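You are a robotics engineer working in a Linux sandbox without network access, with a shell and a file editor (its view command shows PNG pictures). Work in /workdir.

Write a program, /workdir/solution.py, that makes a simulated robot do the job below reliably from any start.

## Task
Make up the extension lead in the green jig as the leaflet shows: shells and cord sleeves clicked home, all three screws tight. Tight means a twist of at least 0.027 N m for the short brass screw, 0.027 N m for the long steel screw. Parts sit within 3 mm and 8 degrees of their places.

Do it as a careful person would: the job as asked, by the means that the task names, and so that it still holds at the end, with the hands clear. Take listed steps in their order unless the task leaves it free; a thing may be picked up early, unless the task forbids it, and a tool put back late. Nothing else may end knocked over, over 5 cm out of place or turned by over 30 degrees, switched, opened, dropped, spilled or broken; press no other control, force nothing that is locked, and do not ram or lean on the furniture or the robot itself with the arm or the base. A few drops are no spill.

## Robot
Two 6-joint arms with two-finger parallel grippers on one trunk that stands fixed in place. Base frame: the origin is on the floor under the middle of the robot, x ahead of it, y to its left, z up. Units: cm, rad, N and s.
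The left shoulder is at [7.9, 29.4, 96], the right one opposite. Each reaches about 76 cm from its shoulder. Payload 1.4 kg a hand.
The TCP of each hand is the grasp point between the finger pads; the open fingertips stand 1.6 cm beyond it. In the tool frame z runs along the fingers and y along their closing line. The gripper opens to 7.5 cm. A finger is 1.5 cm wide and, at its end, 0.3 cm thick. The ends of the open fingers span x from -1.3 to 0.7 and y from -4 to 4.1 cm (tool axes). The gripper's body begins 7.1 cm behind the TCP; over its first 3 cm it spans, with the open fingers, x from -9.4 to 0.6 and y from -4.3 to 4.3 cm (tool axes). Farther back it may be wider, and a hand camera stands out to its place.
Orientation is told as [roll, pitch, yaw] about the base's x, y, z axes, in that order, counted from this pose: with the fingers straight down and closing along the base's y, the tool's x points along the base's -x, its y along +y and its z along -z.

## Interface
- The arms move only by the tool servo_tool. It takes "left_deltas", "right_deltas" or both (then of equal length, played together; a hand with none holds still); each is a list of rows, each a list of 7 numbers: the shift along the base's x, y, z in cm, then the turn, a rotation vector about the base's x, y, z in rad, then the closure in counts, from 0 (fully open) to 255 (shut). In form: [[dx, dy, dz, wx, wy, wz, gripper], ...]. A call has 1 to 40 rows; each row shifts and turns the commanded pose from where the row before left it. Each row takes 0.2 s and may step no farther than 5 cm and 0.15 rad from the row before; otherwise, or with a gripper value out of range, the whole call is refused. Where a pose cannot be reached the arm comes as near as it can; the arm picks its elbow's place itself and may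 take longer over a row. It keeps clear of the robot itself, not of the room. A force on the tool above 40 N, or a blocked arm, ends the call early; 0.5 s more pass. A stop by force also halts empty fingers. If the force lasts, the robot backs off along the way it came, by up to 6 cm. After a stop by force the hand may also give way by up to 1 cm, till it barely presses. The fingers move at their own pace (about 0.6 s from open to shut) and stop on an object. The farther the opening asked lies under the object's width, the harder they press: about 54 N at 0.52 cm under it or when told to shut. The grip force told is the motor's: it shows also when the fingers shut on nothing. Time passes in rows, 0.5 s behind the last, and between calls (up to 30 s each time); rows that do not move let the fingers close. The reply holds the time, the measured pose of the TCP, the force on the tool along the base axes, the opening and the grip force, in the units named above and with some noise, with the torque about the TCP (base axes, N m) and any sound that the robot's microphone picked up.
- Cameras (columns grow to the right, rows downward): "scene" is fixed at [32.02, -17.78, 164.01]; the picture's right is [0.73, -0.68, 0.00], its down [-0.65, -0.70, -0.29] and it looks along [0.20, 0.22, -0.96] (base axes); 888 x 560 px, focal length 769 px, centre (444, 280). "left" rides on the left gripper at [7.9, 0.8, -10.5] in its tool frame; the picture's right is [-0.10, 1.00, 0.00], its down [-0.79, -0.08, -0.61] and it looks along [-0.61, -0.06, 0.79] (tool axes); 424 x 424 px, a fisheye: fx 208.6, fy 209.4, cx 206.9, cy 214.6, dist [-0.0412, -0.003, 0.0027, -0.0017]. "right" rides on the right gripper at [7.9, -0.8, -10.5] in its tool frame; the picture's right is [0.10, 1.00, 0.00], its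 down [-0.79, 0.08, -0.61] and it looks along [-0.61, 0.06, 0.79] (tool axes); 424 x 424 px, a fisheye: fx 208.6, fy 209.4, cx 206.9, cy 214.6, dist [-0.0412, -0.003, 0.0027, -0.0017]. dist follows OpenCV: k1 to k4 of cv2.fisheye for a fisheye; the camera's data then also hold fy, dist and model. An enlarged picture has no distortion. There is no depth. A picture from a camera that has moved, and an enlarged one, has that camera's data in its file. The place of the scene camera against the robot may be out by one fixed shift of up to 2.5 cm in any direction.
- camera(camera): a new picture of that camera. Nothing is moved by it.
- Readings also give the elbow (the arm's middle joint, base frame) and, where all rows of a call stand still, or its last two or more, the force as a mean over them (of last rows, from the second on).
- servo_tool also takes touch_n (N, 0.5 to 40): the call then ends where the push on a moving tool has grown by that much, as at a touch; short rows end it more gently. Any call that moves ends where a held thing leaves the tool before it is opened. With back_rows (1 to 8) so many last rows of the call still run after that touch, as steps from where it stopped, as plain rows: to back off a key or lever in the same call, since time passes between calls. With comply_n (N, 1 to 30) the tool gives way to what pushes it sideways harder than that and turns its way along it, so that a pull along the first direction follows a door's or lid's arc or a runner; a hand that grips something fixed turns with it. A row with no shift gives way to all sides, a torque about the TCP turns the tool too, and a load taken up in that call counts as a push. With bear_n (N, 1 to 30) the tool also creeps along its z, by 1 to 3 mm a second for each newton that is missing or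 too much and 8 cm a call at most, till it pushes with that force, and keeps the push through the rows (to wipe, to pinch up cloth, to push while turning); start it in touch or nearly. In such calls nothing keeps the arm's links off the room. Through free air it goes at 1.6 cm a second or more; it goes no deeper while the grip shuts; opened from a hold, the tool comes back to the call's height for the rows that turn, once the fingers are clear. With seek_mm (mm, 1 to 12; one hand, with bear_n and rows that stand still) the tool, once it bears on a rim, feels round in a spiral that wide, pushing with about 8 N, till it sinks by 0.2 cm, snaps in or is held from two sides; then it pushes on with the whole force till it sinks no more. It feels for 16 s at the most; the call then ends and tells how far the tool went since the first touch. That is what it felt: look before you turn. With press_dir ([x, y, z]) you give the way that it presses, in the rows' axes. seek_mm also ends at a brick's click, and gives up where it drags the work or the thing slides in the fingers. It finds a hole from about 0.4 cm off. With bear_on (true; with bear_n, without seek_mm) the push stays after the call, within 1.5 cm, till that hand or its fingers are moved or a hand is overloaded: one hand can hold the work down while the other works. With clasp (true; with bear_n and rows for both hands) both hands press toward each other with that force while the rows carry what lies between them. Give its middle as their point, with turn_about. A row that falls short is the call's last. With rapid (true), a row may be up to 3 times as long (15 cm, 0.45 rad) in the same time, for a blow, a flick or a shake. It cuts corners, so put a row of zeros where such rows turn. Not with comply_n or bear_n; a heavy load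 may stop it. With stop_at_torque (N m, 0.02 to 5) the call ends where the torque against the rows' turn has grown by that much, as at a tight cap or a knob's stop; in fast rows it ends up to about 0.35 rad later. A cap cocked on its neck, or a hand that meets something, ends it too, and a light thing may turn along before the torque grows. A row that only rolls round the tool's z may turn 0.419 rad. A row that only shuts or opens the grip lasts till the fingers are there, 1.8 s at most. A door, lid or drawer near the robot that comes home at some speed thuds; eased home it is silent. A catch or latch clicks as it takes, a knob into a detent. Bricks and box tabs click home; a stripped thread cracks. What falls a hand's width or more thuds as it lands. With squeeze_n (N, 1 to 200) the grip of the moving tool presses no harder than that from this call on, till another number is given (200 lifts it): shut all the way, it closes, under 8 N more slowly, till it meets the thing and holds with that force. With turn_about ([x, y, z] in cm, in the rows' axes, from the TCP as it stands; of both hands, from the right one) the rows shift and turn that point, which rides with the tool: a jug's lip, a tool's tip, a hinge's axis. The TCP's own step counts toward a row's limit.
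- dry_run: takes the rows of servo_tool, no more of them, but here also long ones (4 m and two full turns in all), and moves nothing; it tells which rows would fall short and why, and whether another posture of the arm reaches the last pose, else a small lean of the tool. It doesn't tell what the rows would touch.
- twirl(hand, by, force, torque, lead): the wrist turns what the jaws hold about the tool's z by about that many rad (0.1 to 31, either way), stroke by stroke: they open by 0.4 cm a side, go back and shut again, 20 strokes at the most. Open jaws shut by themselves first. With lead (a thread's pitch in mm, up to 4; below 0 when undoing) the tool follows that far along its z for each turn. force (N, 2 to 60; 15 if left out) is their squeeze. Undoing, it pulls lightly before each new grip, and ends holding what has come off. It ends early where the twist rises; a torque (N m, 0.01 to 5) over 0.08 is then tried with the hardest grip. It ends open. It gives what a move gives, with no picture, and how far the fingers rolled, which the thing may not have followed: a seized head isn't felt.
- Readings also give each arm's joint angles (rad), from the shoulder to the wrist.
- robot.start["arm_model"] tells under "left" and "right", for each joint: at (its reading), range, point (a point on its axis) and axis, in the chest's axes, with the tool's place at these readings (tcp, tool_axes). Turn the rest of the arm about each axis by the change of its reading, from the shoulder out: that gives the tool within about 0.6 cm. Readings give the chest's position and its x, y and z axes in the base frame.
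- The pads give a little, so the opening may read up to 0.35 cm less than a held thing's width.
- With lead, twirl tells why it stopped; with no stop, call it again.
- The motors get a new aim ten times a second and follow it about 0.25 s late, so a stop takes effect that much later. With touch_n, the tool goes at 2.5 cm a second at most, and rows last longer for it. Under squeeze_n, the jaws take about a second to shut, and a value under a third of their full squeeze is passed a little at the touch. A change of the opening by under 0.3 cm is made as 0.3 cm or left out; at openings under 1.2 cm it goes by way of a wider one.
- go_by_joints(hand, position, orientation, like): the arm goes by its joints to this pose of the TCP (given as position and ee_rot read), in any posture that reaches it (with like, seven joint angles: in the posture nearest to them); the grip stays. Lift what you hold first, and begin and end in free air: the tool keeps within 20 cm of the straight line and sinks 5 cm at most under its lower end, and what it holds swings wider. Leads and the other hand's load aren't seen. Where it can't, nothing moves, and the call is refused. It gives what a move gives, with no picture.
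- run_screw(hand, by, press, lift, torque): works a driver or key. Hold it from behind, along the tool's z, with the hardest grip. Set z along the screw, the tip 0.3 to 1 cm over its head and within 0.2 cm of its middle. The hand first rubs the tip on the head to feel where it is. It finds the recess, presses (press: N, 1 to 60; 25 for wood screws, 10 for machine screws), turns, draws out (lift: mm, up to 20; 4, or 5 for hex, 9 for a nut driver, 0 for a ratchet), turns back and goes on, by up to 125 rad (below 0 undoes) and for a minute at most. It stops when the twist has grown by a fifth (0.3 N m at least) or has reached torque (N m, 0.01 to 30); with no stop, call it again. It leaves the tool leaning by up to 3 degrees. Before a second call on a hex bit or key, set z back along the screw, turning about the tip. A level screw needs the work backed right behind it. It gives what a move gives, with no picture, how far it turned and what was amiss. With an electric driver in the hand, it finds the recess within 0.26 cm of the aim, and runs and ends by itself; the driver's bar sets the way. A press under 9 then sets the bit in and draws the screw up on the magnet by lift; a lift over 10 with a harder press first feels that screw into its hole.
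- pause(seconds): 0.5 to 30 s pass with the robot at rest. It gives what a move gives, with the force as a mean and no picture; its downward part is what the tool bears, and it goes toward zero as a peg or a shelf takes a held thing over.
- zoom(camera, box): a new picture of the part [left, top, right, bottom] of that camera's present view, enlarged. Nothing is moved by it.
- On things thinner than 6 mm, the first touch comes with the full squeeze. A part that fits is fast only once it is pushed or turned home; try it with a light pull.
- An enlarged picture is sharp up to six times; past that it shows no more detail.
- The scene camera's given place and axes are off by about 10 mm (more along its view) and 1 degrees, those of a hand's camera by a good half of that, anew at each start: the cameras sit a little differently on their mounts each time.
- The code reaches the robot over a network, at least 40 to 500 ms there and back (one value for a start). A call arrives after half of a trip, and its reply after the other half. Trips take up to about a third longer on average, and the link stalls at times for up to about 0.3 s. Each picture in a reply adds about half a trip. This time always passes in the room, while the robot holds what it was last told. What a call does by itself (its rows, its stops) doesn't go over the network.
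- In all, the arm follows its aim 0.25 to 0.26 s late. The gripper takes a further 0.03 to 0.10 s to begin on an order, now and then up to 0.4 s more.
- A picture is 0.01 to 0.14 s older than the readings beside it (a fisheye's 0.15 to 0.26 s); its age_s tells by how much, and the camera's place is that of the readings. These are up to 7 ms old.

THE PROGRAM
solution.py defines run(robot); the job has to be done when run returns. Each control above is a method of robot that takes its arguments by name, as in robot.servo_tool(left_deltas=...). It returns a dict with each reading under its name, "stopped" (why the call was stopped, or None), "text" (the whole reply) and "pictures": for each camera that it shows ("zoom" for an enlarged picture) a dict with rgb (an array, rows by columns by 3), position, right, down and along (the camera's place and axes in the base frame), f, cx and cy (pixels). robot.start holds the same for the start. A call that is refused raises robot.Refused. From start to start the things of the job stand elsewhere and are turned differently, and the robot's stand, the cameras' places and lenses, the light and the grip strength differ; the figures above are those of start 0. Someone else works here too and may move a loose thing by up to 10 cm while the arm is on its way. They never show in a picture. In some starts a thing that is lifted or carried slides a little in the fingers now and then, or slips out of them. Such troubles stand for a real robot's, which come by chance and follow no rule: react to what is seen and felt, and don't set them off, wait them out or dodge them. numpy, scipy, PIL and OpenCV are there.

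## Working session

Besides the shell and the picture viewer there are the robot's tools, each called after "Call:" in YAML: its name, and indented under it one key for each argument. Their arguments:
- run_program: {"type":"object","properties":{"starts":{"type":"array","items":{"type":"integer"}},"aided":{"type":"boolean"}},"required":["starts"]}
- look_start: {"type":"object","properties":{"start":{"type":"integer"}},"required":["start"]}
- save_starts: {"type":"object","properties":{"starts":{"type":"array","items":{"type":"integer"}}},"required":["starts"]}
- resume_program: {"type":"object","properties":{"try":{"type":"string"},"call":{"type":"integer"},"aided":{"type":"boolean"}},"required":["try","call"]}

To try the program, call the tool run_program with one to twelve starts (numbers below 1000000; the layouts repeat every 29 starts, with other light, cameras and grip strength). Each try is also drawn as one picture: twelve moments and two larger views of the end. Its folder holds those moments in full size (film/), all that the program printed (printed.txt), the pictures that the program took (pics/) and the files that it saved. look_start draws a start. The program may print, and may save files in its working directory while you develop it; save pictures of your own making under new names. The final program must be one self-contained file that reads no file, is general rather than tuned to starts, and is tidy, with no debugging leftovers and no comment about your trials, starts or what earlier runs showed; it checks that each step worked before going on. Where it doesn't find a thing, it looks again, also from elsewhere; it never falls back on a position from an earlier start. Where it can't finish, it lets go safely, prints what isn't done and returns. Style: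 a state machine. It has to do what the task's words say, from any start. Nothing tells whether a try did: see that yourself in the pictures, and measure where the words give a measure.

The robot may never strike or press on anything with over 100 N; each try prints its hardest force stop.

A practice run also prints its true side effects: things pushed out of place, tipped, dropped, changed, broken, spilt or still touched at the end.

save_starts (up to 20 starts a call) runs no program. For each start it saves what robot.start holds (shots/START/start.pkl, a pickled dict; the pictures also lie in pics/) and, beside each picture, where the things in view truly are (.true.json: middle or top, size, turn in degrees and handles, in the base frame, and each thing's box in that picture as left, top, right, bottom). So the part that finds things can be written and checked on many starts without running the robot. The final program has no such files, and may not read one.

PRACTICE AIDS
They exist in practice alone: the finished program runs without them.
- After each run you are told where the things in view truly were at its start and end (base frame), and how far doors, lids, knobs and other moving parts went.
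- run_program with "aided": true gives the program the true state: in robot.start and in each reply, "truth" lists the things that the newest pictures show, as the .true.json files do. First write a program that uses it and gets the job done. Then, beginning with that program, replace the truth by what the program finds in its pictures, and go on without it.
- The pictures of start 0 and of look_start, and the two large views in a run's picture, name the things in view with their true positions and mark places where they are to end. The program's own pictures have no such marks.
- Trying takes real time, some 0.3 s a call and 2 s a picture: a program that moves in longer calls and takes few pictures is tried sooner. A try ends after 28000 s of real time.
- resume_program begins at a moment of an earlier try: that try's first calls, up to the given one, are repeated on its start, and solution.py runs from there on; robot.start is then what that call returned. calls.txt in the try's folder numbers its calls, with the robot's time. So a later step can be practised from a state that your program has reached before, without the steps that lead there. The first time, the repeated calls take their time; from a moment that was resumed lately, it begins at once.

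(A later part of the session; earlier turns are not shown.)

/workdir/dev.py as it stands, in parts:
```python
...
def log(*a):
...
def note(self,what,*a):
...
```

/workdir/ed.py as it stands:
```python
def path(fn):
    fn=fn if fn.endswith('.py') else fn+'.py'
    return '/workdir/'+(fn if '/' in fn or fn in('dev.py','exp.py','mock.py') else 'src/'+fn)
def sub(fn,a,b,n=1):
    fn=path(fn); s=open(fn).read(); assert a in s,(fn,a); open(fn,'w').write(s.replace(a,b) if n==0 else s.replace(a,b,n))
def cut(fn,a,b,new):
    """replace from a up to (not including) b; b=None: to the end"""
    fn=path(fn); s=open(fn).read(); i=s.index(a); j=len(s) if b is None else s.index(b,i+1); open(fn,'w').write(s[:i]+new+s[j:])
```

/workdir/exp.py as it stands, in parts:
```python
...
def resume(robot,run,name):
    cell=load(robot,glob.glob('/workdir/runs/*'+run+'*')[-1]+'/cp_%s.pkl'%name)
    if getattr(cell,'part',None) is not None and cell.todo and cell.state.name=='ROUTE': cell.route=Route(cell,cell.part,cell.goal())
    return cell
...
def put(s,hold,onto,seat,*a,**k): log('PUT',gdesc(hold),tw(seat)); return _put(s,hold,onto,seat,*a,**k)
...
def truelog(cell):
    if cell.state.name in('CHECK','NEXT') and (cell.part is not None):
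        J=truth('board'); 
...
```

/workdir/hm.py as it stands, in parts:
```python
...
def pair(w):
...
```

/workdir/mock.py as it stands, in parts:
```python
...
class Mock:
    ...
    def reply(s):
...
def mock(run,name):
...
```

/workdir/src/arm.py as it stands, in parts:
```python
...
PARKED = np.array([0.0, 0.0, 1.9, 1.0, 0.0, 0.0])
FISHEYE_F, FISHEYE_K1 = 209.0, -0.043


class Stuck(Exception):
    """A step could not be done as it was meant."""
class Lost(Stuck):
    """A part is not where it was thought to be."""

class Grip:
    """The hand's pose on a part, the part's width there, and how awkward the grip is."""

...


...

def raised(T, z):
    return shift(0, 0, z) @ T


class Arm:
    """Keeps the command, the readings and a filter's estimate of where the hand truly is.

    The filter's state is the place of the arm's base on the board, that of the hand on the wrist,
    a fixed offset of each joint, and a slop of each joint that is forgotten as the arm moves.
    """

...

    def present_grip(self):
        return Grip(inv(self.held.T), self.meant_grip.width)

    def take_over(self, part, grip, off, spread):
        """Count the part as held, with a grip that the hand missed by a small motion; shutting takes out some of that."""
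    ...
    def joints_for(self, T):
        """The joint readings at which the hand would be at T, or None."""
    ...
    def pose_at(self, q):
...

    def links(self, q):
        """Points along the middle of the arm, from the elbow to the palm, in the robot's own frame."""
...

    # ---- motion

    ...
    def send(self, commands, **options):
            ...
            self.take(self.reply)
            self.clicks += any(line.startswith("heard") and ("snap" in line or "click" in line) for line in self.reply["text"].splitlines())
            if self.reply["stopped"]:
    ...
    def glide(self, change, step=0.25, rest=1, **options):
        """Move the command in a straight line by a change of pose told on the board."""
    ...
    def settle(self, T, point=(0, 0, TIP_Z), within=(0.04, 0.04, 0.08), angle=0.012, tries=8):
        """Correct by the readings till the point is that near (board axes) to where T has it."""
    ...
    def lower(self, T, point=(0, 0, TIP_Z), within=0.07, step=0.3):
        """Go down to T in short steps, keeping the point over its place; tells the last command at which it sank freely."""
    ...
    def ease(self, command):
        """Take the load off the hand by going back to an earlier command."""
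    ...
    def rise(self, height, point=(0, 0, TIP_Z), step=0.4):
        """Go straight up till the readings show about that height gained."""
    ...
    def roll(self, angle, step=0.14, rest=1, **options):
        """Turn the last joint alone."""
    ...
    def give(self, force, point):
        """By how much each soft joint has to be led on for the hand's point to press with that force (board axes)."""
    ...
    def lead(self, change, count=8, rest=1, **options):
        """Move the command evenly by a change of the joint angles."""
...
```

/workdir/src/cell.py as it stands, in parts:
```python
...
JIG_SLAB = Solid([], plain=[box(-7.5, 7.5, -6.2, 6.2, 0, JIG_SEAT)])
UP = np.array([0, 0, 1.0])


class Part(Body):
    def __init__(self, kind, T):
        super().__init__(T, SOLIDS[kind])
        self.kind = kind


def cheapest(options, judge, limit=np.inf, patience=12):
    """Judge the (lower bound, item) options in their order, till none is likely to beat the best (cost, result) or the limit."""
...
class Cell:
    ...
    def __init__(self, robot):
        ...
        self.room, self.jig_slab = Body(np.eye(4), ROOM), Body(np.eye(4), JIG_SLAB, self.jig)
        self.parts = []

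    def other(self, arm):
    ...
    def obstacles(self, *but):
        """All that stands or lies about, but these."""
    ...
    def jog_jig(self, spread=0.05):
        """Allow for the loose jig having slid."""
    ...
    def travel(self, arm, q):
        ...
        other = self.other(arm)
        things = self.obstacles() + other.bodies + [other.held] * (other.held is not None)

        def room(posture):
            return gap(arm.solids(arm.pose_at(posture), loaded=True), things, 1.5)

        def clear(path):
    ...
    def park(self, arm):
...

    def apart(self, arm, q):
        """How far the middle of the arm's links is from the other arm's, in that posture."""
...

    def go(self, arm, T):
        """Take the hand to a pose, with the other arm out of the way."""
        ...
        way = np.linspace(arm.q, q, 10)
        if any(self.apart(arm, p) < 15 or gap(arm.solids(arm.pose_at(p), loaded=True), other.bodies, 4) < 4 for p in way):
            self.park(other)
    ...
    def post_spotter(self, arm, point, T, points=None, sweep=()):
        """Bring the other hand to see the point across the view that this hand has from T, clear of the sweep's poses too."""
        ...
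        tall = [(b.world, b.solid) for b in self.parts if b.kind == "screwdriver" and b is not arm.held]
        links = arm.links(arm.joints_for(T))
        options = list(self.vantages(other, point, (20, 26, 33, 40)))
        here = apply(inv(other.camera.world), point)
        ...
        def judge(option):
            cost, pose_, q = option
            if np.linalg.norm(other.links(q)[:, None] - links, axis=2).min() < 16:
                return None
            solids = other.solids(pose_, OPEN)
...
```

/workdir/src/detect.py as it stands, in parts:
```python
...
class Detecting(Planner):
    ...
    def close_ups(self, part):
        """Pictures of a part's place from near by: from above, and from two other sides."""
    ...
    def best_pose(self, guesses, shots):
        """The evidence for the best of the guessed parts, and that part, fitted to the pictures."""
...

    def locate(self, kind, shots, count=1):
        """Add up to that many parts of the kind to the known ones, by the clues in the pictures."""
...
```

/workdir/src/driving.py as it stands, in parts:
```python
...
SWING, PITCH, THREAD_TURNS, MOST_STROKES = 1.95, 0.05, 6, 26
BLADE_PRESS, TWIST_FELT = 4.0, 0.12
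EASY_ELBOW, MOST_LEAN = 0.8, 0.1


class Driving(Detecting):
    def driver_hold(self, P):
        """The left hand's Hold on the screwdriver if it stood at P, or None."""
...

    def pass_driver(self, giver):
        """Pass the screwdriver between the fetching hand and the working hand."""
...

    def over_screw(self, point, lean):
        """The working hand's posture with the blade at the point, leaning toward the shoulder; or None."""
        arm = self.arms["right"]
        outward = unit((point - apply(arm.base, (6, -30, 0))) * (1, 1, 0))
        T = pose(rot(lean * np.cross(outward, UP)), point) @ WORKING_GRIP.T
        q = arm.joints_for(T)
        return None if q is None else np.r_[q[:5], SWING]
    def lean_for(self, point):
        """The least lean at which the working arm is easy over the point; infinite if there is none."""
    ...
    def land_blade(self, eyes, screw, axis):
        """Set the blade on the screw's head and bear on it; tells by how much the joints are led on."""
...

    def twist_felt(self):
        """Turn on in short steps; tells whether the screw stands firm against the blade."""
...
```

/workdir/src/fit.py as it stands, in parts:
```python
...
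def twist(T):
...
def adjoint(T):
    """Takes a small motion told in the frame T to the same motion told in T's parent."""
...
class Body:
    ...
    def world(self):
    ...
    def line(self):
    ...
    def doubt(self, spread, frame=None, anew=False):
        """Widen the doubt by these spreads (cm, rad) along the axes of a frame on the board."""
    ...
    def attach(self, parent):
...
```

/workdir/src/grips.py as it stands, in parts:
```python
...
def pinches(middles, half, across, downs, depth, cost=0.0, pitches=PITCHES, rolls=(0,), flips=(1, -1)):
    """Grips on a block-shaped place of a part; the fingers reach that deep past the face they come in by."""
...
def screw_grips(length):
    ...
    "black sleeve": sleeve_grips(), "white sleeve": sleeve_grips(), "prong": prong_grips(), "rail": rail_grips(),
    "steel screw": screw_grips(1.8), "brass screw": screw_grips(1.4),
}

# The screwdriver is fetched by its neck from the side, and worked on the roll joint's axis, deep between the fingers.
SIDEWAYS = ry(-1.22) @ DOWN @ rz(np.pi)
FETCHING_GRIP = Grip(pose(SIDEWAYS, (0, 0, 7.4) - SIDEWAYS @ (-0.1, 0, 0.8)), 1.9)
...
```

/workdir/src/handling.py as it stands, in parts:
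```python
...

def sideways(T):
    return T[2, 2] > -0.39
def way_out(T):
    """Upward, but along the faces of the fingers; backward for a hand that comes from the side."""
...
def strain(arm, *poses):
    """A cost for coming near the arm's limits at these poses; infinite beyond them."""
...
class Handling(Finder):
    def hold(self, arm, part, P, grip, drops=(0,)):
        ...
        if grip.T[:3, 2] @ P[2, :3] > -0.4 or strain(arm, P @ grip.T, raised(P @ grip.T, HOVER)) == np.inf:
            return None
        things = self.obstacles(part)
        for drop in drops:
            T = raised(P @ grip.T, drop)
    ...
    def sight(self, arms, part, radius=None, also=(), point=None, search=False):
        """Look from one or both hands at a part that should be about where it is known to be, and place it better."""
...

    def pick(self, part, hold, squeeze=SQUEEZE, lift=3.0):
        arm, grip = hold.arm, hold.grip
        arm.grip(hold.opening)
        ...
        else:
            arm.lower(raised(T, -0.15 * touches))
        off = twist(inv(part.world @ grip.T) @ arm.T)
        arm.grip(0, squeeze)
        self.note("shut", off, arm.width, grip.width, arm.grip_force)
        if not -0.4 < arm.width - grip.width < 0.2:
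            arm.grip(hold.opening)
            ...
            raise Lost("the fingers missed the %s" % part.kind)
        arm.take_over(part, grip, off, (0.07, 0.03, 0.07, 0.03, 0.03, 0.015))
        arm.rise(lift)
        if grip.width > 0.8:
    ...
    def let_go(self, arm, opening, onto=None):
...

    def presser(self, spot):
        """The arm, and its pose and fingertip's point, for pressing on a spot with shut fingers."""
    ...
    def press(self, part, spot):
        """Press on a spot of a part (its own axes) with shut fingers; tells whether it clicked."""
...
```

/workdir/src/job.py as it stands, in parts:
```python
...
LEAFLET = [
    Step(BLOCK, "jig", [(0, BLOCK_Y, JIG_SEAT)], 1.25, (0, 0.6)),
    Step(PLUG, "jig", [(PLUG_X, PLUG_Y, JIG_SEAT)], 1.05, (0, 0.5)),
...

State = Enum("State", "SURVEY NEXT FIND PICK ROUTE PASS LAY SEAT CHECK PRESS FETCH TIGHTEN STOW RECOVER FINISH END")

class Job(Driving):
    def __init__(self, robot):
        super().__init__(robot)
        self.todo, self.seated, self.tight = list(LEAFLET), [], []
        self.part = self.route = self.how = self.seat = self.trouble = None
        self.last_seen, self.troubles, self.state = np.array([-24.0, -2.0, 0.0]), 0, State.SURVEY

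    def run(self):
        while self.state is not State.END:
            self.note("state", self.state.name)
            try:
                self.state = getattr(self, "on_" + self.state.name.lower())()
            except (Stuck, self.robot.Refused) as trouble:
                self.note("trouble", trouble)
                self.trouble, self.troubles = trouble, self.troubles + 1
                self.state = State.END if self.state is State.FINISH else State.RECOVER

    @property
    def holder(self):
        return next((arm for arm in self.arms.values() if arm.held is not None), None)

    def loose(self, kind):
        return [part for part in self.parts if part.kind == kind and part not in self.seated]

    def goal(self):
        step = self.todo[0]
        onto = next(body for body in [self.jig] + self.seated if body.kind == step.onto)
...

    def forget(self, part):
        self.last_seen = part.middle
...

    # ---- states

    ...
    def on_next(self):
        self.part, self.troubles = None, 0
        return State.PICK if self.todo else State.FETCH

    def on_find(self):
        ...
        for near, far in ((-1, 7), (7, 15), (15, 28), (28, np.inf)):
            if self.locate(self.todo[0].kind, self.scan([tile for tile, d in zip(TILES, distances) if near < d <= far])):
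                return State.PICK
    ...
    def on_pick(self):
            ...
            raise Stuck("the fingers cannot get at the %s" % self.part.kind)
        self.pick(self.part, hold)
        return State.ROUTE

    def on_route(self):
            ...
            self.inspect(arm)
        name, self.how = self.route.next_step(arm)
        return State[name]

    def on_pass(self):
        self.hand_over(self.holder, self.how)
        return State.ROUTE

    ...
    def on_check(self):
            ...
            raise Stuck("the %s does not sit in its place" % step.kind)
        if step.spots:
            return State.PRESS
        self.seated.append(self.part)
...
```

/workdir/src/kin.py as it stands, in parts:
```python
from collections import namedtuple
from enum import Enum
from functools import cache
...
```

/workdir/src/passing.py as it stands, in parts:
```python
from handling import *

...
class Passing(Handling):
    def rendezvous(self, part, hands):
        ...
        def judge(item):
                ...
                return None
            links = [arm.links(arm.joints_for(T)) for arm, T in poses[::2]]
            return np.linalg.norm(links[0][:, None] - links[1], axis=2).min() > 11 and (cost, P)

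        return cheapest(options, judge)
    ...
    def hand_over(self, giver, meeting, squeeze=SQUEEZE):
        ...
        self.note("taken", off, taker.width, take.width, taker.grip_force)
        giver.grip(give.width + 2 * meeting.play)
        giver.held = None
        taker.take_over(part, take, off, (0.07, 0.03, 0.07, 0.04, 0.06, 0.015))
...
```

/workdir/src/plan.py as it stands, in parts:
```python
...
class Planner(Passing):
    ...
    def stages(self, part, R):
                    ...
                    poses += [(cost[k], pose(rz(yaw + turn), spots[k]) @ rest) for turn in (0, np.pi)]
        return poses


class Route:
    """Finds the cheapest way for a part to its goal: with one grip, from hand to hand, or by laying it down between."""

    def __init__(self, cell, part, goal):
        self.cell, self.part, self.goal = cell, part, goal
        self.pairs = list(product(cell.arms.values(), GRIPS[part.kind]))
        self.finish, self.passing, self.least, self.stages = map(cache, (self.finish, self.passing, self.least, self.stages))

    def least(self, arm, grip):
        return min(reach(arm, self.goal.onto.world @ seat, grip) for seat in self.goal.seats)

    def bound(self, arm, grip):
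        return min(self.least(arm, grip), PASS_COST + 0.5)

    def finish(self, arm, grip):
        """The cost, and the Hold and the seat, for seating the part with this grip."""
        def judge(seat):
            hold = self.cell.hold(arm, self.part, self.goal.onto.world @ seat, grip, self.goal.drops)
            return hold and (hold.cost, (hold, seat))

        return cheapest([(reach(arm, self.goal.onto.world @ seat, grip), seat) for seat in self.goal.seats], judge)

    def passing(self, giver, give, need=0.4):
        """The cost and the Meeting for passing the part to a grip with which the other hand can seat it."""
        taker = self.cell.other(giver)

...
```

```bash
cd /workdir; cat > /tmp/e1.py <<'E'
import sys; sys.path.insert(0,'/workdir')
from ed import *
cut('arm','    def links(self, q):','    # ---- motion','''    def balls(self, q, opening=None):
        """Middles (robot's frame) and radii of balls round the arm; the last ten are round the fingers."""
        T, points, axes = chain(self.side, q)
        half = (self.width if opening is None else opening) / 2
        tool = np.array(HAND_BALLS + [(x, sign * (y + half), z, 1.0) for sign in (1, -1) for x, y, z in FINGER_BALLS])
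        middles = [np.linspace(points[2], points[3], 7), points[4] + np.outer((0, 3.4, 6.8), axes[4]), apply(T, tool[:, :3])]
        return np.vstack(middles), np.r_[[4.6] * 6, 5.0, [3.9] * 3, tool[:, 3]]

''')
sub('arm','''FISHEYE_F, FISHEYE_K1 = 209.0, -0.043
''','''FISHEYE_F, FISHEYE_K1 = 209.0, -0.043
HAND_BALLS = [(-TCP_OFFSET, 0, -13, 2.8), (-TCP_OFFSET, 0, -9, 4.0), (8.5, 0, -11.8, 1.2), (2.4, 0, -12, 1.2)]
FINGER_BALLS = [(0, 0, 0.6), (-3, 0.7, -2.1), (-9, 2, -6.3), (-4.4, 2, -6), (0, 2, -6)]
''')
sub('arm','''def raised(T, z):
    return shift(0, 0, z) @ T
''','''def raised(T, z):
    return shift(0, 0, z) @ T


def apart(balls, others):
    """The room between two arms, apart from that between their fingers."""
    room = np.linalg.norm(balls[0][:, None] - others[0], axis=2) - balls[1][:, None] - others[1]
    room[-10:, -10:] = np.inf
    return room.min()
''')
cut('arm','            self.clicks += any(','        return None\n\n    def follow','''            heard = " ".join(line for line in self.reply["text"].splitlines() if line.startswith("heard"))
            self.clicks += heard.count("snap") + heard.count("click")
            crowded = "meet the other arm" in self.reply["text"]
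            if self.reply["stopped"] or crowded:
                self.command = self.read
            if self.emptied:
                raise Lost("the %s has slipped out" % self.held.kind)
            if crowded:
                raise Crowded("the arms are in each other's way")
            if self.reply["stopped"]:
                return self.reply["stopped"]
''')
sub('arm','''    def present_grip(self):''','''    @property
    def emptied(self):
        return self.held is not None and self.opening == 0 and self.width < 0.6 * self.shut_width + 0.02

    def present_grip(self):''')
sub('arm','''class Grip:''','''class Crowded(Stuck):
    """The robot held one arm back from the other."""


class Grip:''')
cut('cell','    def apart(self, arm, q):','    def go(self, arm, T):','')
sub('cell','''        if any(self.apart(arm, p) < 15 or gap(''','''        there = other.balls(other.q)
        if any(apart(arm.balls(p), there) < self.berth or gap(''')
sub('cell','''        self.parts = []
''','''        self.parts, self.berth = [], BERTH
''')
sub('cell','''UP = np.array([0, 0, 1.0])
''','''UP, BERTH = np.array([0, 0, 1.0]), 3.5
''')
sub('cell','''            return gap(arm.solids(arm.pose_at(posture), loaded=True), things, 1.5)
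''','''            return min(gap(arm.solids(arm.pose_at(posture), loaded=True), things, 1.5), apart(arm.balls(posture), there))
''')
sub('cell','''        things = self.obstacles() + other.bodies + [other.held] * (other.held is not None)
''','''        things, there = self.obstacles() + other.bodies + [other.held] * (other.held is not None), other.balls(other.q)
''')
sub('cell','''        links = arm.links(arm.joints_for(T))
''','''        postures = [arm.q] + [arm.joints_for(each) for each in (T, raised(T, 3), *sweep)]
        busy = [arm.balls(q) for q in postures if q is not None]
''')
sub('cell','''            if np.linalg.norm(other.links(q)[:, None] - links, axis=2).min() < 16:
''','''            if min(apart(other.balls(q, OPEN), balls) for balls in busy) < self.berth:
''')
sub('passing','''            links = [arm.links(arm.joints_for(T)) for arm, T in poses[::2]]
            return np.linalg.norm(links[0][:, None] - links[1], axis=2).min() > 11 and (cost, P)
''','''            room = apart(*(arm.balls(arm.joints_for(T), 3.0) for arm, T in poses[::2]))
            self.note("room", room)
            return room > self.berth - 2.5 and (cost + 0.3 * max(0, 3 - room), P)
''')
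sub('passing','''        giver.grip(give.width + 2 * meeting.play)
''','''        if not fits(taker.width, take):
            taker.grip(take.width + 2 * meeting.play)
            raise Stuck("the %s hand missed the %s" % (taker.side, part.kind))
        giver.grip(give.width + 2 * meeting.play)
''')
sub('handling','''def sideways(T):''','''def fits(width, grip):
    """Whether fingers that have shut to that width can have the part between them."""
    return max(grip.width - 0.4, 0.35 * grip.width) < width < grip.width + 0.2


def sideways(T):''')
sub('handling','''    def pick(self, part, hold, squeeze=SQUEEZE, lift=3.0):
        arm, grip''','''    def grasp(self, part, hold, squeeze):
        """Shut the fingers on a part; tells the hands that watch it, and by what motion the hand missed its grip."""
        arm, grip''')
sub('handling','''        if not -0.4 < arm.width - grip.width < 0.2:''','''        if not fits(arm.width, grip):''')
sub('handling','''        arm.take_over(part, grip, off, (0.07, 0.03, 0.07, 0.03, 0.03, 0.015))
''','''        return eyes, off

    def pick(self, part, hold, squeeze=SQUEEZE, lift=3.0):
        arm, grip = hold.arm, hold.grip
        eyes, off = self.grasp(part, hold, squeeze)
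        arm.take_over(part, grip, off, (0.07, 0.03, 0.07, 0.03, 0.03, 0.015))
''')
sub('handling','''            arm.lower(raised(T, -0.15 * touches))
''','''            arm.ease(arm.lower(raised(T, -0.15 * touches)))
''') if 0 else None
sub('handling','''    def presser(self, spot):''','''    def withdraw(self, arm):
        """Draw a hand back from the other hand, or up from whatever it is near."""
        other = self.other(arm)
        solids = arm.solids(arm.T, loaded=True)
        if arm.held is None and gap(solids, other.bodies + [other.held] * (other.held is not None), 1.5) < 1.5:
            arm.glide(shift(*-4.0 * arm.T[:3, 2]), step=0.4)
        elif gap(solids, self.obstacles(), 1.5) < 1.5:
            arm.glide(shift(*3.0 * (way_out(arm.T) if arm.held is None else UP)), step=0.4)

    def presser(self, spot):''')
sub('plan','''        return poses


class Route:''','''        return poses

    def set_down(self, arm):
        """Lay the held part on a free place, however it lies between the fingers."""
        part, options = arm.held, []
        places = sorted(self.stages(part, rests(part.kind)[0]), key=lambda place: place[0])[:40:2]
        for (cost, P), yaw, pitch in product(places, np.radians(np.arange(0, 360, 45)), PITCHES):
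            T = pose(rz(yaw) @ DOWN @ ry(pitch))
            corners = [apply(*pair) for pair in ((T @ part.T, part.solid.corners), (T, FINGERS[1].corners))]
            middle, ground = apply(T @ part.T, part.solid.middle), apply(P, part.solid.corners)[:, 2].min()
            lowest = np.vstack(corners)[:, 2].min()
            T = shift(*(apply(P, part.solid.middle) - middle)[:2], ground + 0.2 - lowest) @ T
            options.append((cost + middle[2] - lowest, T))

        def judge(item):
            cost, T = item
            cost += strain(arm, T, raised(T, HOVER))
            return cost < np.inf and gap(arm.solids(T, arm.width + 1.2, True), self.obstacles(), 0.1) >= 0.1 and (cost, T)

        T = cheapest([(option[0], option) for option in options], judge)[1]
        if T is None:
            raise Stuck("there is no place for the %s" % part.kind)
        self.go(arm, raised(T, HOVER))
        arm.ease(arm.lower(T, within=0.25))
        self.let_go(arm, arm.width + 1.2)


class Route:''')
sub('detect','''    def locate(self, kind, shots, count=1):''','''    def revisit(self, part):
        """Look closely at a part that may have been disturbed; it stays among the known ones only if it is still about there."""
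        part.attach(None)
        self.parts.remove(part)
        shots = list(self.close_ups(part))
        part.doubt((0.2, 0.2, 0.1, 0.08, 0.08, 0.1), pose(None, part.middle), anew=True)
        if len(shots) > 1 and self.best_pose([part], shots)[0] > 0.6 * EVIDENCE.get(part.kind, 50):
            self.parts.append(part)

    def locate(self, kind, shots, count=1):''')
sub('grips','''    "steel screw": screw_grips(1.8), "brass screw": screw_grips(1.4),
''','''    "steel screw": screw_grips(1.8), "brass screw": screw_grips(1.4),
    "jig": [*pinches([(x, BLOCK_Y, 2.3) for x in (4.1, -4.1)], (0.2, 2.3, 0.5), "y", "-z", 0.85)],
''')
sub('grips','''
# The screwdriver is fetched''','''

def shun(kind, failed):
    """Make the grips dearer that are like one that has failed."""
    for grip in GRIPS.get(kind, ()):
        if any(np.linalg.norm(twist(inv(S @ grip.T) @ failed.T) * (1, 1, 1, 3, 3, 3)) < 0.6 for S in likenesses(kind)):
            grip.cost += 0.5


# The screwdriver is fetched''')

# ---- driver
sub('driving','''BLADE_PRESS, TWIST_FELT = 4.0, 0.12
EASY_ELBOW, MOST_LEAN = 0.8, 0.1
''','''BLADE_PRESS, FIRM_TWIST, JIG_DRAG = 4.0, 0.24, 5.0
EASY_ELBOW, EASY_LEAN, MOST_LEAN, MOST_DRAG = 0.8, 0.08, 0.125, 4.5
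''')
cut('driving','    def pass_driver(self, giver):','    def over_screw','''    def own_grip(self, arm):
        """Turn the held screwdriver's axes about its shaft, so that the hand has the grip meant for it."""
        driver, arm.meant_grip = arm.held, FETCHING_GRIP if arm.side == "left" else WORKING_GRIP
        S = min(spins(120), key=lambda S: np.abs(driver.T @ S @ arm.meant_grip.T - np.eye(4)).sum())
        driver.T, driver.cov = driver.T @ S, adjoint(inv(S)) @ driver.cov @ adjoint(inv(S)).T

    def pass_driver(self, giver):
        """Pass the screwdriver between the fetching hand and the working hand."""
        self.own_grip(giver)
        take = WORKING_GRIP if giver.side == "left" else FETCHING_GRIP
        grips = [Grip(pose(rz(np.pi + turn)) @ take.T, take.width) for turn in (0, 0.2, -0.2)]
        meetings = [self.meeting(giver.held, giver, giver.present_grip(), grip, 0.2) for grip in grips]
        if not any(meetings):
            raise Stuck("the screwdriver cannot be passed as it is held")
        self.hand_over(giver, min(filter(None, meetings), key=lambda meeting: meeting.cost), 200 if take is WORKING_GRIP else 25)

    def stow_driver(self):
        """Stand the screwdriver, which the left hand holds, in its holder."""
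        arm, home = self.arms["left"], HOMES["screwdriver"]
        hold = self.driver_hold(home)
        if hold is None:
            raise Stuck("the screwdriver's holder is out of reach")
        self.own_grip(arm)
        self.put(hold, self.board, home @ hold.grip.T @ inv(FETCHING_GRIP.T), DRIVER_STAND[2] + 0.05)

    def toward_shoulder(self, point):
        return unit((apply(self.arms["right"].base, (6, -30, 0)) - point) * (1, 1, 0))

    def drag_jig(self, place):
        """Take the jig by two of its pins and slide it over the board to a place."""
        def judge(pair):
            hold = self.hold(pair[0], self.jig, self.jig.world, pair[1], (0, 0.1, 0.2))
            return hold and (pair[1].cost + hold.cost + strain(pair[0], shift(*way) @ hold.T), hold)

        way = (place - self.jig.T[:3, 3]) * (1, 1, 0)
        pairs = product(self.arms.values(), GRIPS["jig"])
        hold = cheapest([(grip.cost + reach(arm, self.jig.world, grip), (arm, grip)) for arm, grip in pairs], judge)[1]
        if hold is None:
            raise Stuck("the fingers cannot get at the jig")
        arm, (eyes, _) = hold.arm, self.grasp(self.jig, hold, 200)
        start, led = arm.T, arm.give(JIG_DRAG * unit(way), (0, 0, TIP_Z))
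        arm.lead(led, 5)
        for share in np.linspace(0, 1, int(np.linalg.norm(way)) + 2)[1:]:
            arm.settle(shift(*share * way) @ start, within=(0.25, 0.25, 0.5), angle=0.05, tries=2)
        arm.lead(-led, 5)
        self.jig.T = shift(*(arm.T - start)[:2, 3], 0) @ self.jig.T
        self.jog_jig(0.3)
        arm.grip(hold.opening + 0.6)
        arm.rise(HOVER + 1)
        self.sight(eyes, self.jig, search=True)

    def drag_needed(self, screws):
        """The shift of the jig that brings the screws within easy reach of the working arm; None if they are in reach."""
        points = [screw.world[:3, 3] for screw in screws]
        if all(self.lean_for(point) <= MOST_LEAN for point in points):
            return None
        ways = np.outer(np.arange(0.5, MOST_DRAG + 0.1, 0.25), self.toward_shoulder(self.jig.middle))
        return next((way for way in ways if all(self.lean_for(point + way) <= EASY_LEAN for point in points)), ways[-1])

''')
sub('driving','''        outward = unit((point - apply(arm.base, (6, -30, 0))) * (1, 1, 0))
        T = pose(rot(lean * np.cross(outward, UP)), point) @ WORKING_GRIP.T
''','''        T = pose(rot(lean * np.cross(UP, self.toward_shoulder(point))), point) @ WORKING_GRIP.T
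''')
cut('driving','    def twist_felt(self):',None,'''    def stands_firm(self):
        """Turn on in short steps; tells whether the screw withstands a firm twist of the blade."""
        arm = self.arms["right"]
        start, felt = arm.q[5], 0
        for _ in range(14):
            arm.roll(-0.014, rest=3)
            self.note("twist", arm.q[5] - start, arm.torque[2], np.degrees(inverse("right", arm.command)[5] - arm.q[5]))
            felt = felt + 1 if arm.torque[2] > FIRM_TWIST else 0
            if felt == 2 or arm.torque[2] > 1.5 * FIRM_TWIST or arm.q[5] < start - 0.12:
                break
        firm = arm.torque[2] > FIRM_TWIST
        arm.roll(0.035)
        return firm

    def tighten(self, screw):
        """Run the screw down stroke by stroke till it stands firm."""
        arm, point = self.arms["right"], screw.world[:3, 3]
        q = self.over_screw(point + 1.2 * UP, min(self.lean_for(point), MOST_LEAN + 0.03))
        if slack(q) < 0:
            raise Stuck("the %s is out of reach" % screw.kind)
        self.go(arm, arm.pose_at(q))
        sweep = [arm.pose_at(np.r_[q[:5], roll]) for roll in np.linspace(-SWING, SWING, 9)]
        eyes = [arm] + [self.other(arm)] * self.post_spotter(arm, point, sweep[-1], sweep=sweep)
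        self.sight(eyes, arm.held, 8, [screw.parent], point + 4 * UP, search=True)
        for _ in range(MOST_STROKES):
            led, firm = self.land_blade(eyes, screw, sweep[-1][:3, 2]), False
            off = arm.held.world[:3, 3] - screw.world[:3, 3]
            self.note("landed", off, arm.force)
            if np.linalg.norm(off[:2]) < 0.2:
                before = arm.q[5]
                stopped = arm.roll(-SWING - before, 0.14 if screw.turns < THREAD_TURNS - 1.5 else 0.07, stop_at_torque=0.1)
                turns = screw.turns + (before - arm.q[5]) / (2 * np.pi)
                screw.T, screw.turns = raised(screw.T, PITCH * (min(screw.turns, THREAD_TURNS) - min(turns, THREAD_TURNS))), turns
                self.note("stroke", turns, arm.q[5], arm.held.world[:3, 3] - screw.world[:3, 3], arm.force, arm.torque)
                if stopped:
                    arm.lead(led, 4, 1)
                    firm = self.stands_firm()
            arm.lead(-led, 3, 0)
            arm.rise(0.8, arm.held.T[:3, 3])
            self.jog_jig(0.03)
            if firm and screw.turns > THREAD_TURNS - 1.5:
                return
            arm.roll(SWING - arm.q[5], stop_at_torque=0.1)
        raise Stuck("the %s does not come tight" % screw.kind)
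''')
sub('cell','''        self.kind = kind
''','''        self.kind, self.turns = kind, 0.0
''')

# ---- job
sub('job','SURVEY NEXT FIND PICK ROUTE PASS LAY SEAT CHECK PRESS FETCH TIGHTEN STOW RECOVER FINISH END','SURVEY NEXT FIND PICK ROUTE PASS LAY SEAT CHECK PRESS DRAG FETCH TIGHTEN STOW RESTORE RECOVER FINISH END')
cut('job','        self.todo, self.seated, self.tight = ','    @property\n    def holder','''        self.todo, self.seated, self.tight = list(LEAFLET), [], []
        self.part = self.route = self.how = self.seat = self.trouble = self.failed = self.jig_home = None
        self.last_seen, self.troubles, self.stowed, self.state = np.array([-24.0, -2.0, 0.0]), 0, True, State.SURVEY

    def run(self):
        while self.state is not State.END:
            self.note("state", self.state.name)
            try:
                self.state = getattr(self, "on_" + self.state.name.lower())()
            except (Stuck, self.robot.Refused) as trouble:
                self.note("trouble", trouble)
                self.trouble, self.failed, self.troubles = trouble, self.state, self.troubles + 1
                self.state = State.FINISH if self.troubles > TROUBLES_PER_STEP else State.RECOVER

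''')
sub('job','''    def loose(self, kind):''','''    @property
    def wanted(self):
        return self.todo[0].kind if self.todo else "screwdriver"

    @property
    def slack_screws(self):
        return [part for part in self.seated if part.kind.endswith("screw") and part not in self.tight]

    def loose(self, kind):''')
cut('job','    def forget(self, part):','    # ---- states','''    def onward(self):
        """The state that takes up the work from where it stands."""
        if self.todo:
            return State.PICK if self.holder is None else State.ROUTE
        if self.slack_screws:
            return State.DRAG if self.holder is None and self.jig_home is None and self.drag_needed(self.slack_screws) is not None else State.FETCH
        if not self.stowed:
            return State.FETCH if self.holder is None else State.STOW
        return State.FINISH if self.jig_home is None else State.RESTORE

    def step_done(self):
        self.seated.append(self.part)
        self.todo.pop(0)
        return State.NEXT

''')
sub('job','''        self.part, self.troubles = None, 0
        return State.PICK if self.todo else State.FETCH
''','''        self.part, self.troubles, self.berth = self.holder and self.holder.held, 0, BERTH
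        return self.onward()
''')
sub('job','''            if self.locate(self.todo[0].kind, self.scan(''','''            if self.locate(self.wanted, self.scan(''')
sub('job','''                return State.PICK
        raise Stuck("no %s is to be seen" % self.todo[0].kind)''','''                return self.onward()
        raise Stuck("no %s is to be seen" % self.wanted)''')
sub('job','''        self.pick(self.part, hold)
''','''        hold.arm.meant_grip = self.grip = hold.grip
        self.pick(self.part, hold)
''') if 0 else None
sub('job','''        self.pick(self.part, hold)
''','''        self.grip = hold.grip
        self.pick(self.part, hold)
''')
sub('job','''        self.hand_over(self.holder, self.how)
''','''        self.grip = self.how.grip
        self.hand_over(self.holder, self.how)
''')
sub('job','self.part = self.route = self.how','self.part = self.grip = self.route = self.how')
sub('job','''        name, self.how = self.route.next_step(arm)
''','''        self.route = self.route or Route(self, self.part, self.goal())
        name, self.how = self.route.next_step(arm)
''')
cut('job','        if step.spots:\n            return State.PRESS',None,'''        return State.PRESS if step.spots else self.step_done()

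    def on_press(self):
        if not any(self.press(self.part, spot) for spot in self.todo[0].spots):
            raise Stuck("the %s does not click" % self.part.kind)
        return self.step_done()

    def on_drag(self):
        way, home = self.drag_needed(self.slack_screws), self.jig.T[:3, 3]
        self.drag_jig(home + way)
        self.jig_home = home
        return State.NEXT

    def on_fetch(self):
        if self.holder is None:
            self.part = next(iter(self.loose("screwdriver")), None)
            if self.part is None:
                return State.FIND
            hold, self.stowed = self.driver_hold(self.part.world), False
            if hold is None:
                raise Stuck("the fingers cannot get at the screwdriver")
            self.pick(self.part, hold, 25, 6.0)
        if not self.slack_screws:
            return State.STOW
        if self.holder.side == "left":
            self.pass_driver(self.holder)
        return State.TIGHTEN

    def on_tighten(self):
        screw = self.slack_screws[0]
        self.tighten(screw)
        self.tight.append(screw)
        return State.NEXT

    def on_stow(self):
        if self.holder.side == "right":
            self.pass_driver(self.holder)
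        self.stow_driver()
        if np.linalg.norm(self.part.middle - apply(HOMES["screwdriver"], self.part.solid.middle)) > 1.5:
            raise Stuck("the screwdriver does not stand in its holder")
        self.stowed = True
        return State.NEXT

    def on_restore(self):
        self.drag_jig(self.jig_home)
        self.jig_home = None
        return State.NEXT

    def on_recover(self):
        """Get the hands clear, see what has become of the part in work, and go on from there."""
        arm, self.route = self.holder, None
        if arm is not None and arm.emptied:
            self.part.attach(None)
            self.last_seen, arm.held = self.part.middle * (1, 1, 0), None
            self.parts.remove(self.part)
        for each in self.arms.values():
            self.withdraw(each)
        if self.failed is State.SURVEY:
            return State.SURVEY
        if isinstance(self.trouble, Crowded):
            self.berth += 1.5
        elif self.todo and self.grip is not None:
            shun(self.wanted, self.grip)
        if self.holder is not None and self.failed in (State.ROUTE, State.RECOVER):
            self.set_down(self.holder)
        if self.holder is not None:
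            self.park(self.other(self.holder))
            self.inspect(self.holder)
        elif self.part in self.parts:
            self.last_seen = self.part.middle
            self.revisit(self.part)
        return self.onward()

    def on_finish(self):
        """Let go of what is held, take the hands away, and tell what is not done."""
        for arm in self.arms.values():
            with suppress(Stuck, self.robot.Refused):
                if arm.held is not None and not arm.emptied:
                    self.stow_driver() if arm.side == "left" and not self.todo else self.set_down(arm)
        for arm in self.arms.values():
            arm.held = None
            with suppress(Stuck, self.robot.Refused):
                self.withdraw(arm)
                self.park(arm)
        undone = ["%s not fitted" % step.kind for step in self.todo] + ["%s not tight" % screw.kind for screw in self.slack_screws]
        undone += ["screwdriver not put back"] * (not self.stowed) + ["jig not put back"] * (self.jig_home is not None)
        print("Not done (%s): %s." % (self.trouble, ", ".join(undone)) if undone else "The extension lead is made up.")
        return State.END


def run(robot):
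    Job(robot).run()
''')
sub('kin','from enum import Enum','from contextlib import suppress\nfrom enum import Enum')
sub('exp.py','''    if getattr(cell,'part',None)''','''    for k,v in dict(berth=BERTH,grip=None,failed=None,jig_home=None,stowed=True).items(): cell.__dict__.setdefault(k,v)
    for p in cell.parts: p.__dict__.setdefault('turns',0.)
    if getattr(cell,'part',None)''')
sub('exp.py',"if cell.state.name in('CHECK','NEXT') and (cell.part is not None):","if cell.state.name in('CHECK','NEXT') and (cell.part is not None) and cell.part.kind!='screwdriver':")
E
python3 /tmp/e1.py; sed -i 's/^def run(robot):\n    Job//' src/job.py; cat > t6.py <<'E'
# kinematic dry run of the whole job from a 'located' checkpoint
from mock import *
run=sys.argv[1]; old=mock(run,sys.argv[2] if len(sys.argv)>2 else 'located'); cell=Job.__new__(Job); cell.__dict__.update(old.__dict__); old.robot.r.cell=cell
for a in cell.arms.values(): a.clicks=0
for p in cell.parts: p.turns=0.
cell.__dict__.update(berth=BERTH,grip=None,failed=None,jig_home=None,stowed=True,trouble=None)
if len(sys.argv)<3: cell.todo,cell.seated,cell.tight=list(LEAFLET),[],[]
else: cell.todo=LEAFLET[len(cell.seated):]
cell.part=cell.route=cell.how=None; cell.troubles=0; cell.state=State.NEXT
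Driving.stands_firm=lambda s:True
_roll=Arm.roll
Arm.roll=lambda s,a,*b,**k:(_roll(s,a,*b,**k),a<0 and cell.slack_screws[0].turns>5.5)[1]
cell.run()
print(os.popen("grep -E '==|PICK|PUT|route|step|trouble' log.txt | grep -vE '== (CHECK|NEXT|ROUTE|SEAT|PICK)' | sed -E 's/ +/ /g' | cut -c1-130").read())
E
time python3 t6.py 050_start0 772; grep room runs_off/log.txt | awk '{print $4}' | sort -n | awk '{a[NR]=$1} END{print NR,a[1],a[int(NR/4)],a[int(NR/2)],a[NR]}'
```

```text
Not done (no brass screw is to be seen): brass screw not fitted, steel screw not tight, steel screw not tight.
[772 0s] route cream upper shell 1.533
[772 0s] PICK left tilt=[-34. -0.] x=[-0.8 -0. ] open=4.40 cost=0.33 gT=[-2.9 0. 2.01] w=3.70 drop=0.00 [-20.53 0.5 -0. -0.42 -0.0
[789 27s] step SEAT 0.486 True
[789 27s] PUT left tilt=[-34. -2.] x=[-0.8 -0. ] open=4.80 cost=0.49 gT=[-2.9 0. 2.01] w=3.70 drop=0.00 [0. 0. 0.9 0. 0. 0. ]
[805 55s] == PRESS cream upper shell real 3 cpu 6
[819 83s] route white upper shell 2.295
[819 83s] PICK right tilt=[12. 8.] x=[-1. -0.] open=3.84 cost=0.72 gT=[-0.03 -0.2 1.82] w=2.74 drop=0.00 [-11.5 0.8 0.6 0. 0. 0. ]
[837 108s] step SEAT 0.299 True
[837 108s] PUT right tilt=[12. 8.] x=[-1. -0.] open=3.84 cost=0.30 gT=[-0.03 -0.2 1.82] w=2.74 drop=0.10 [0. 0. 0.7 0. 0. 0. ]
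[852 126s] == PRESS white upper shell real 10 cpu 13
[865 145s] route steel screw 3.708
[865 145s] route steel screw 4.899
[865 145s] PICK left tilt=[ 5. -1.] x=[-0.9 0.5] open=1.39 cost=0.20 gT=[ 1.54 0. -1.37] w=0.29 drop=0.04 [-27.7 0.9 0.31 103. -26
[888 200s] step LAY 3.495 True
[888 200s] == LAY steel screw real 42 cpu 45
[888 200s] PUT left tilt=[7. 0.] x=[-0.9 0.5] open=1.39 cost=0.02 gT=[ 1.54 0. -1.37] w=0.29 drop=0.00 [-20.22 -7.45 0.29 105.18 -
[904 228s] route steel screw 1.673
[904 228s] route steel screw 4.904
[904 228s] PICK left tilt=[-7. 0.] x=[ 0.9 -0.5] open=1.39 cost=0.03 gT=[ 1.56 0. -1.47] w=0.29 drop=0.00 [-20.22 -7.45 0.29 105.1
[927 283s] step PASS 1.498 True
[927 283s] == PASS steel screw real 66 cpu 68
[953 337s] step SEAT 0.096 True
[953 337s] PUT right tilt=[12. -2.] x=[-1. 0.] open=1.64 cost=0.10 gT=[-0.19 0. 1.24] w=0.54 drop=0.44 [ 0.9 0. 1.37 0. 0. 180. ]
[971 369s] route steel screw 4.81
[971 369s] PICK left tilt=[3. 1.] x=[-0.9 0.5] open=0.98 cost=0.77 gT=[1.47 0. 0.1 ] w=0.54 drop=0.00 [-27.53 -11.95 -0.68 101.19 
[992 414s] step LAY 3.526 True
[992 414s] == LAY steel screw real 89 cpu 92
[992 414s] PUT left tilt=[7. 0.] x=[-0.9 0.5] open=1.64 cost=0.02 gT=[1.47 0. 0.1 ] w=0.54 drop=0.00 [-20.22 -7.45 0.29 105.18 -28
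[1008 444s] route steel screw 1.704
[1008 444s] PICK left tilt=[-7. 0.] x=[ 0.9 -0.5] open=1.39 cost=0.03 gT=[ 1.56 0. -1.47] w=0.29 drop=0.00 [-20.22 -7.45 0.29 105.
[1030 490s] step PASS 1.53 True
[1030 490s] == PASS steel screw real 100 cpu 103
[1056 544s] step SEAT 0.128 True
[1056 544s] PUT right tilt=[12. -2.] x=[-1. 0.] open=1.64 cost=0.13 gT=[-0.19 0. 1.24] w=0.54 drop=0.44 [ -1.9 0. 1.37 0. 0. 180. 
[1074 576s] route brass screw inf
[1074 576s] trouble the fingers cannot get at the brass screw
[1074 576s] == RECOVER brass screw real 103 cpu 106
[1087 601s] == FIND brass screw real 106 cpu 109
[1194 706s] trouble no brass screw is to be seen
[1194 706s] == RECOVER brass screw real 112 cpu 114
[1194 706s] == FIND brass screw real 112 cpu 114
[1301 808s] trouble no brass screw is to be seen
[1301 808s] == RECOVER brass screw real 118 cpu 120
[1301 808s] == FIND brass screw real 118 cpu 120
[1408 911s] trouble no brass screw is to be seen
[1408 911s] == RECOVER brass screw real 124 cpu 126
[1408 911s] == FIND brass screw real 124 cpu 126
[1515 1013s] trouble no brass screw is to be seen
[1515 1013s] == RECOVER brass screw real 131 cpu 133
[1515 1013s] == FIND brass screw real 131 cpu 133
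[1622 1116s] trouble no brass screw is to be seen
[1622 1116s] == RECOVER brass screw real 137 cpu 140
[1622 1116s] == FIND brass screw real 137 cpu 140
[1729 1218s] trouble no brass screw is to be seen
[1729 1218s] == RECOVER brass screw real 143 cpu 145
[1729 1218s] == FIND brass screw real 143 cpu 145
[1836 1321s] trouble no brass screw is to be seen
[1836 1321s] == RECOVER brass screw real 149 cpu 151
[1836 1321s] == FIND brass screw real 149 cpu 151
[1943 1423s] trouble no brass screw is to be seen
[1943 1423s] == FINISH brass screw real 155 cpu 157

236 0.383 1.03 1.336 8.538
real	2m39.025s
user	2m36.915s
sys	0m1.101s
```

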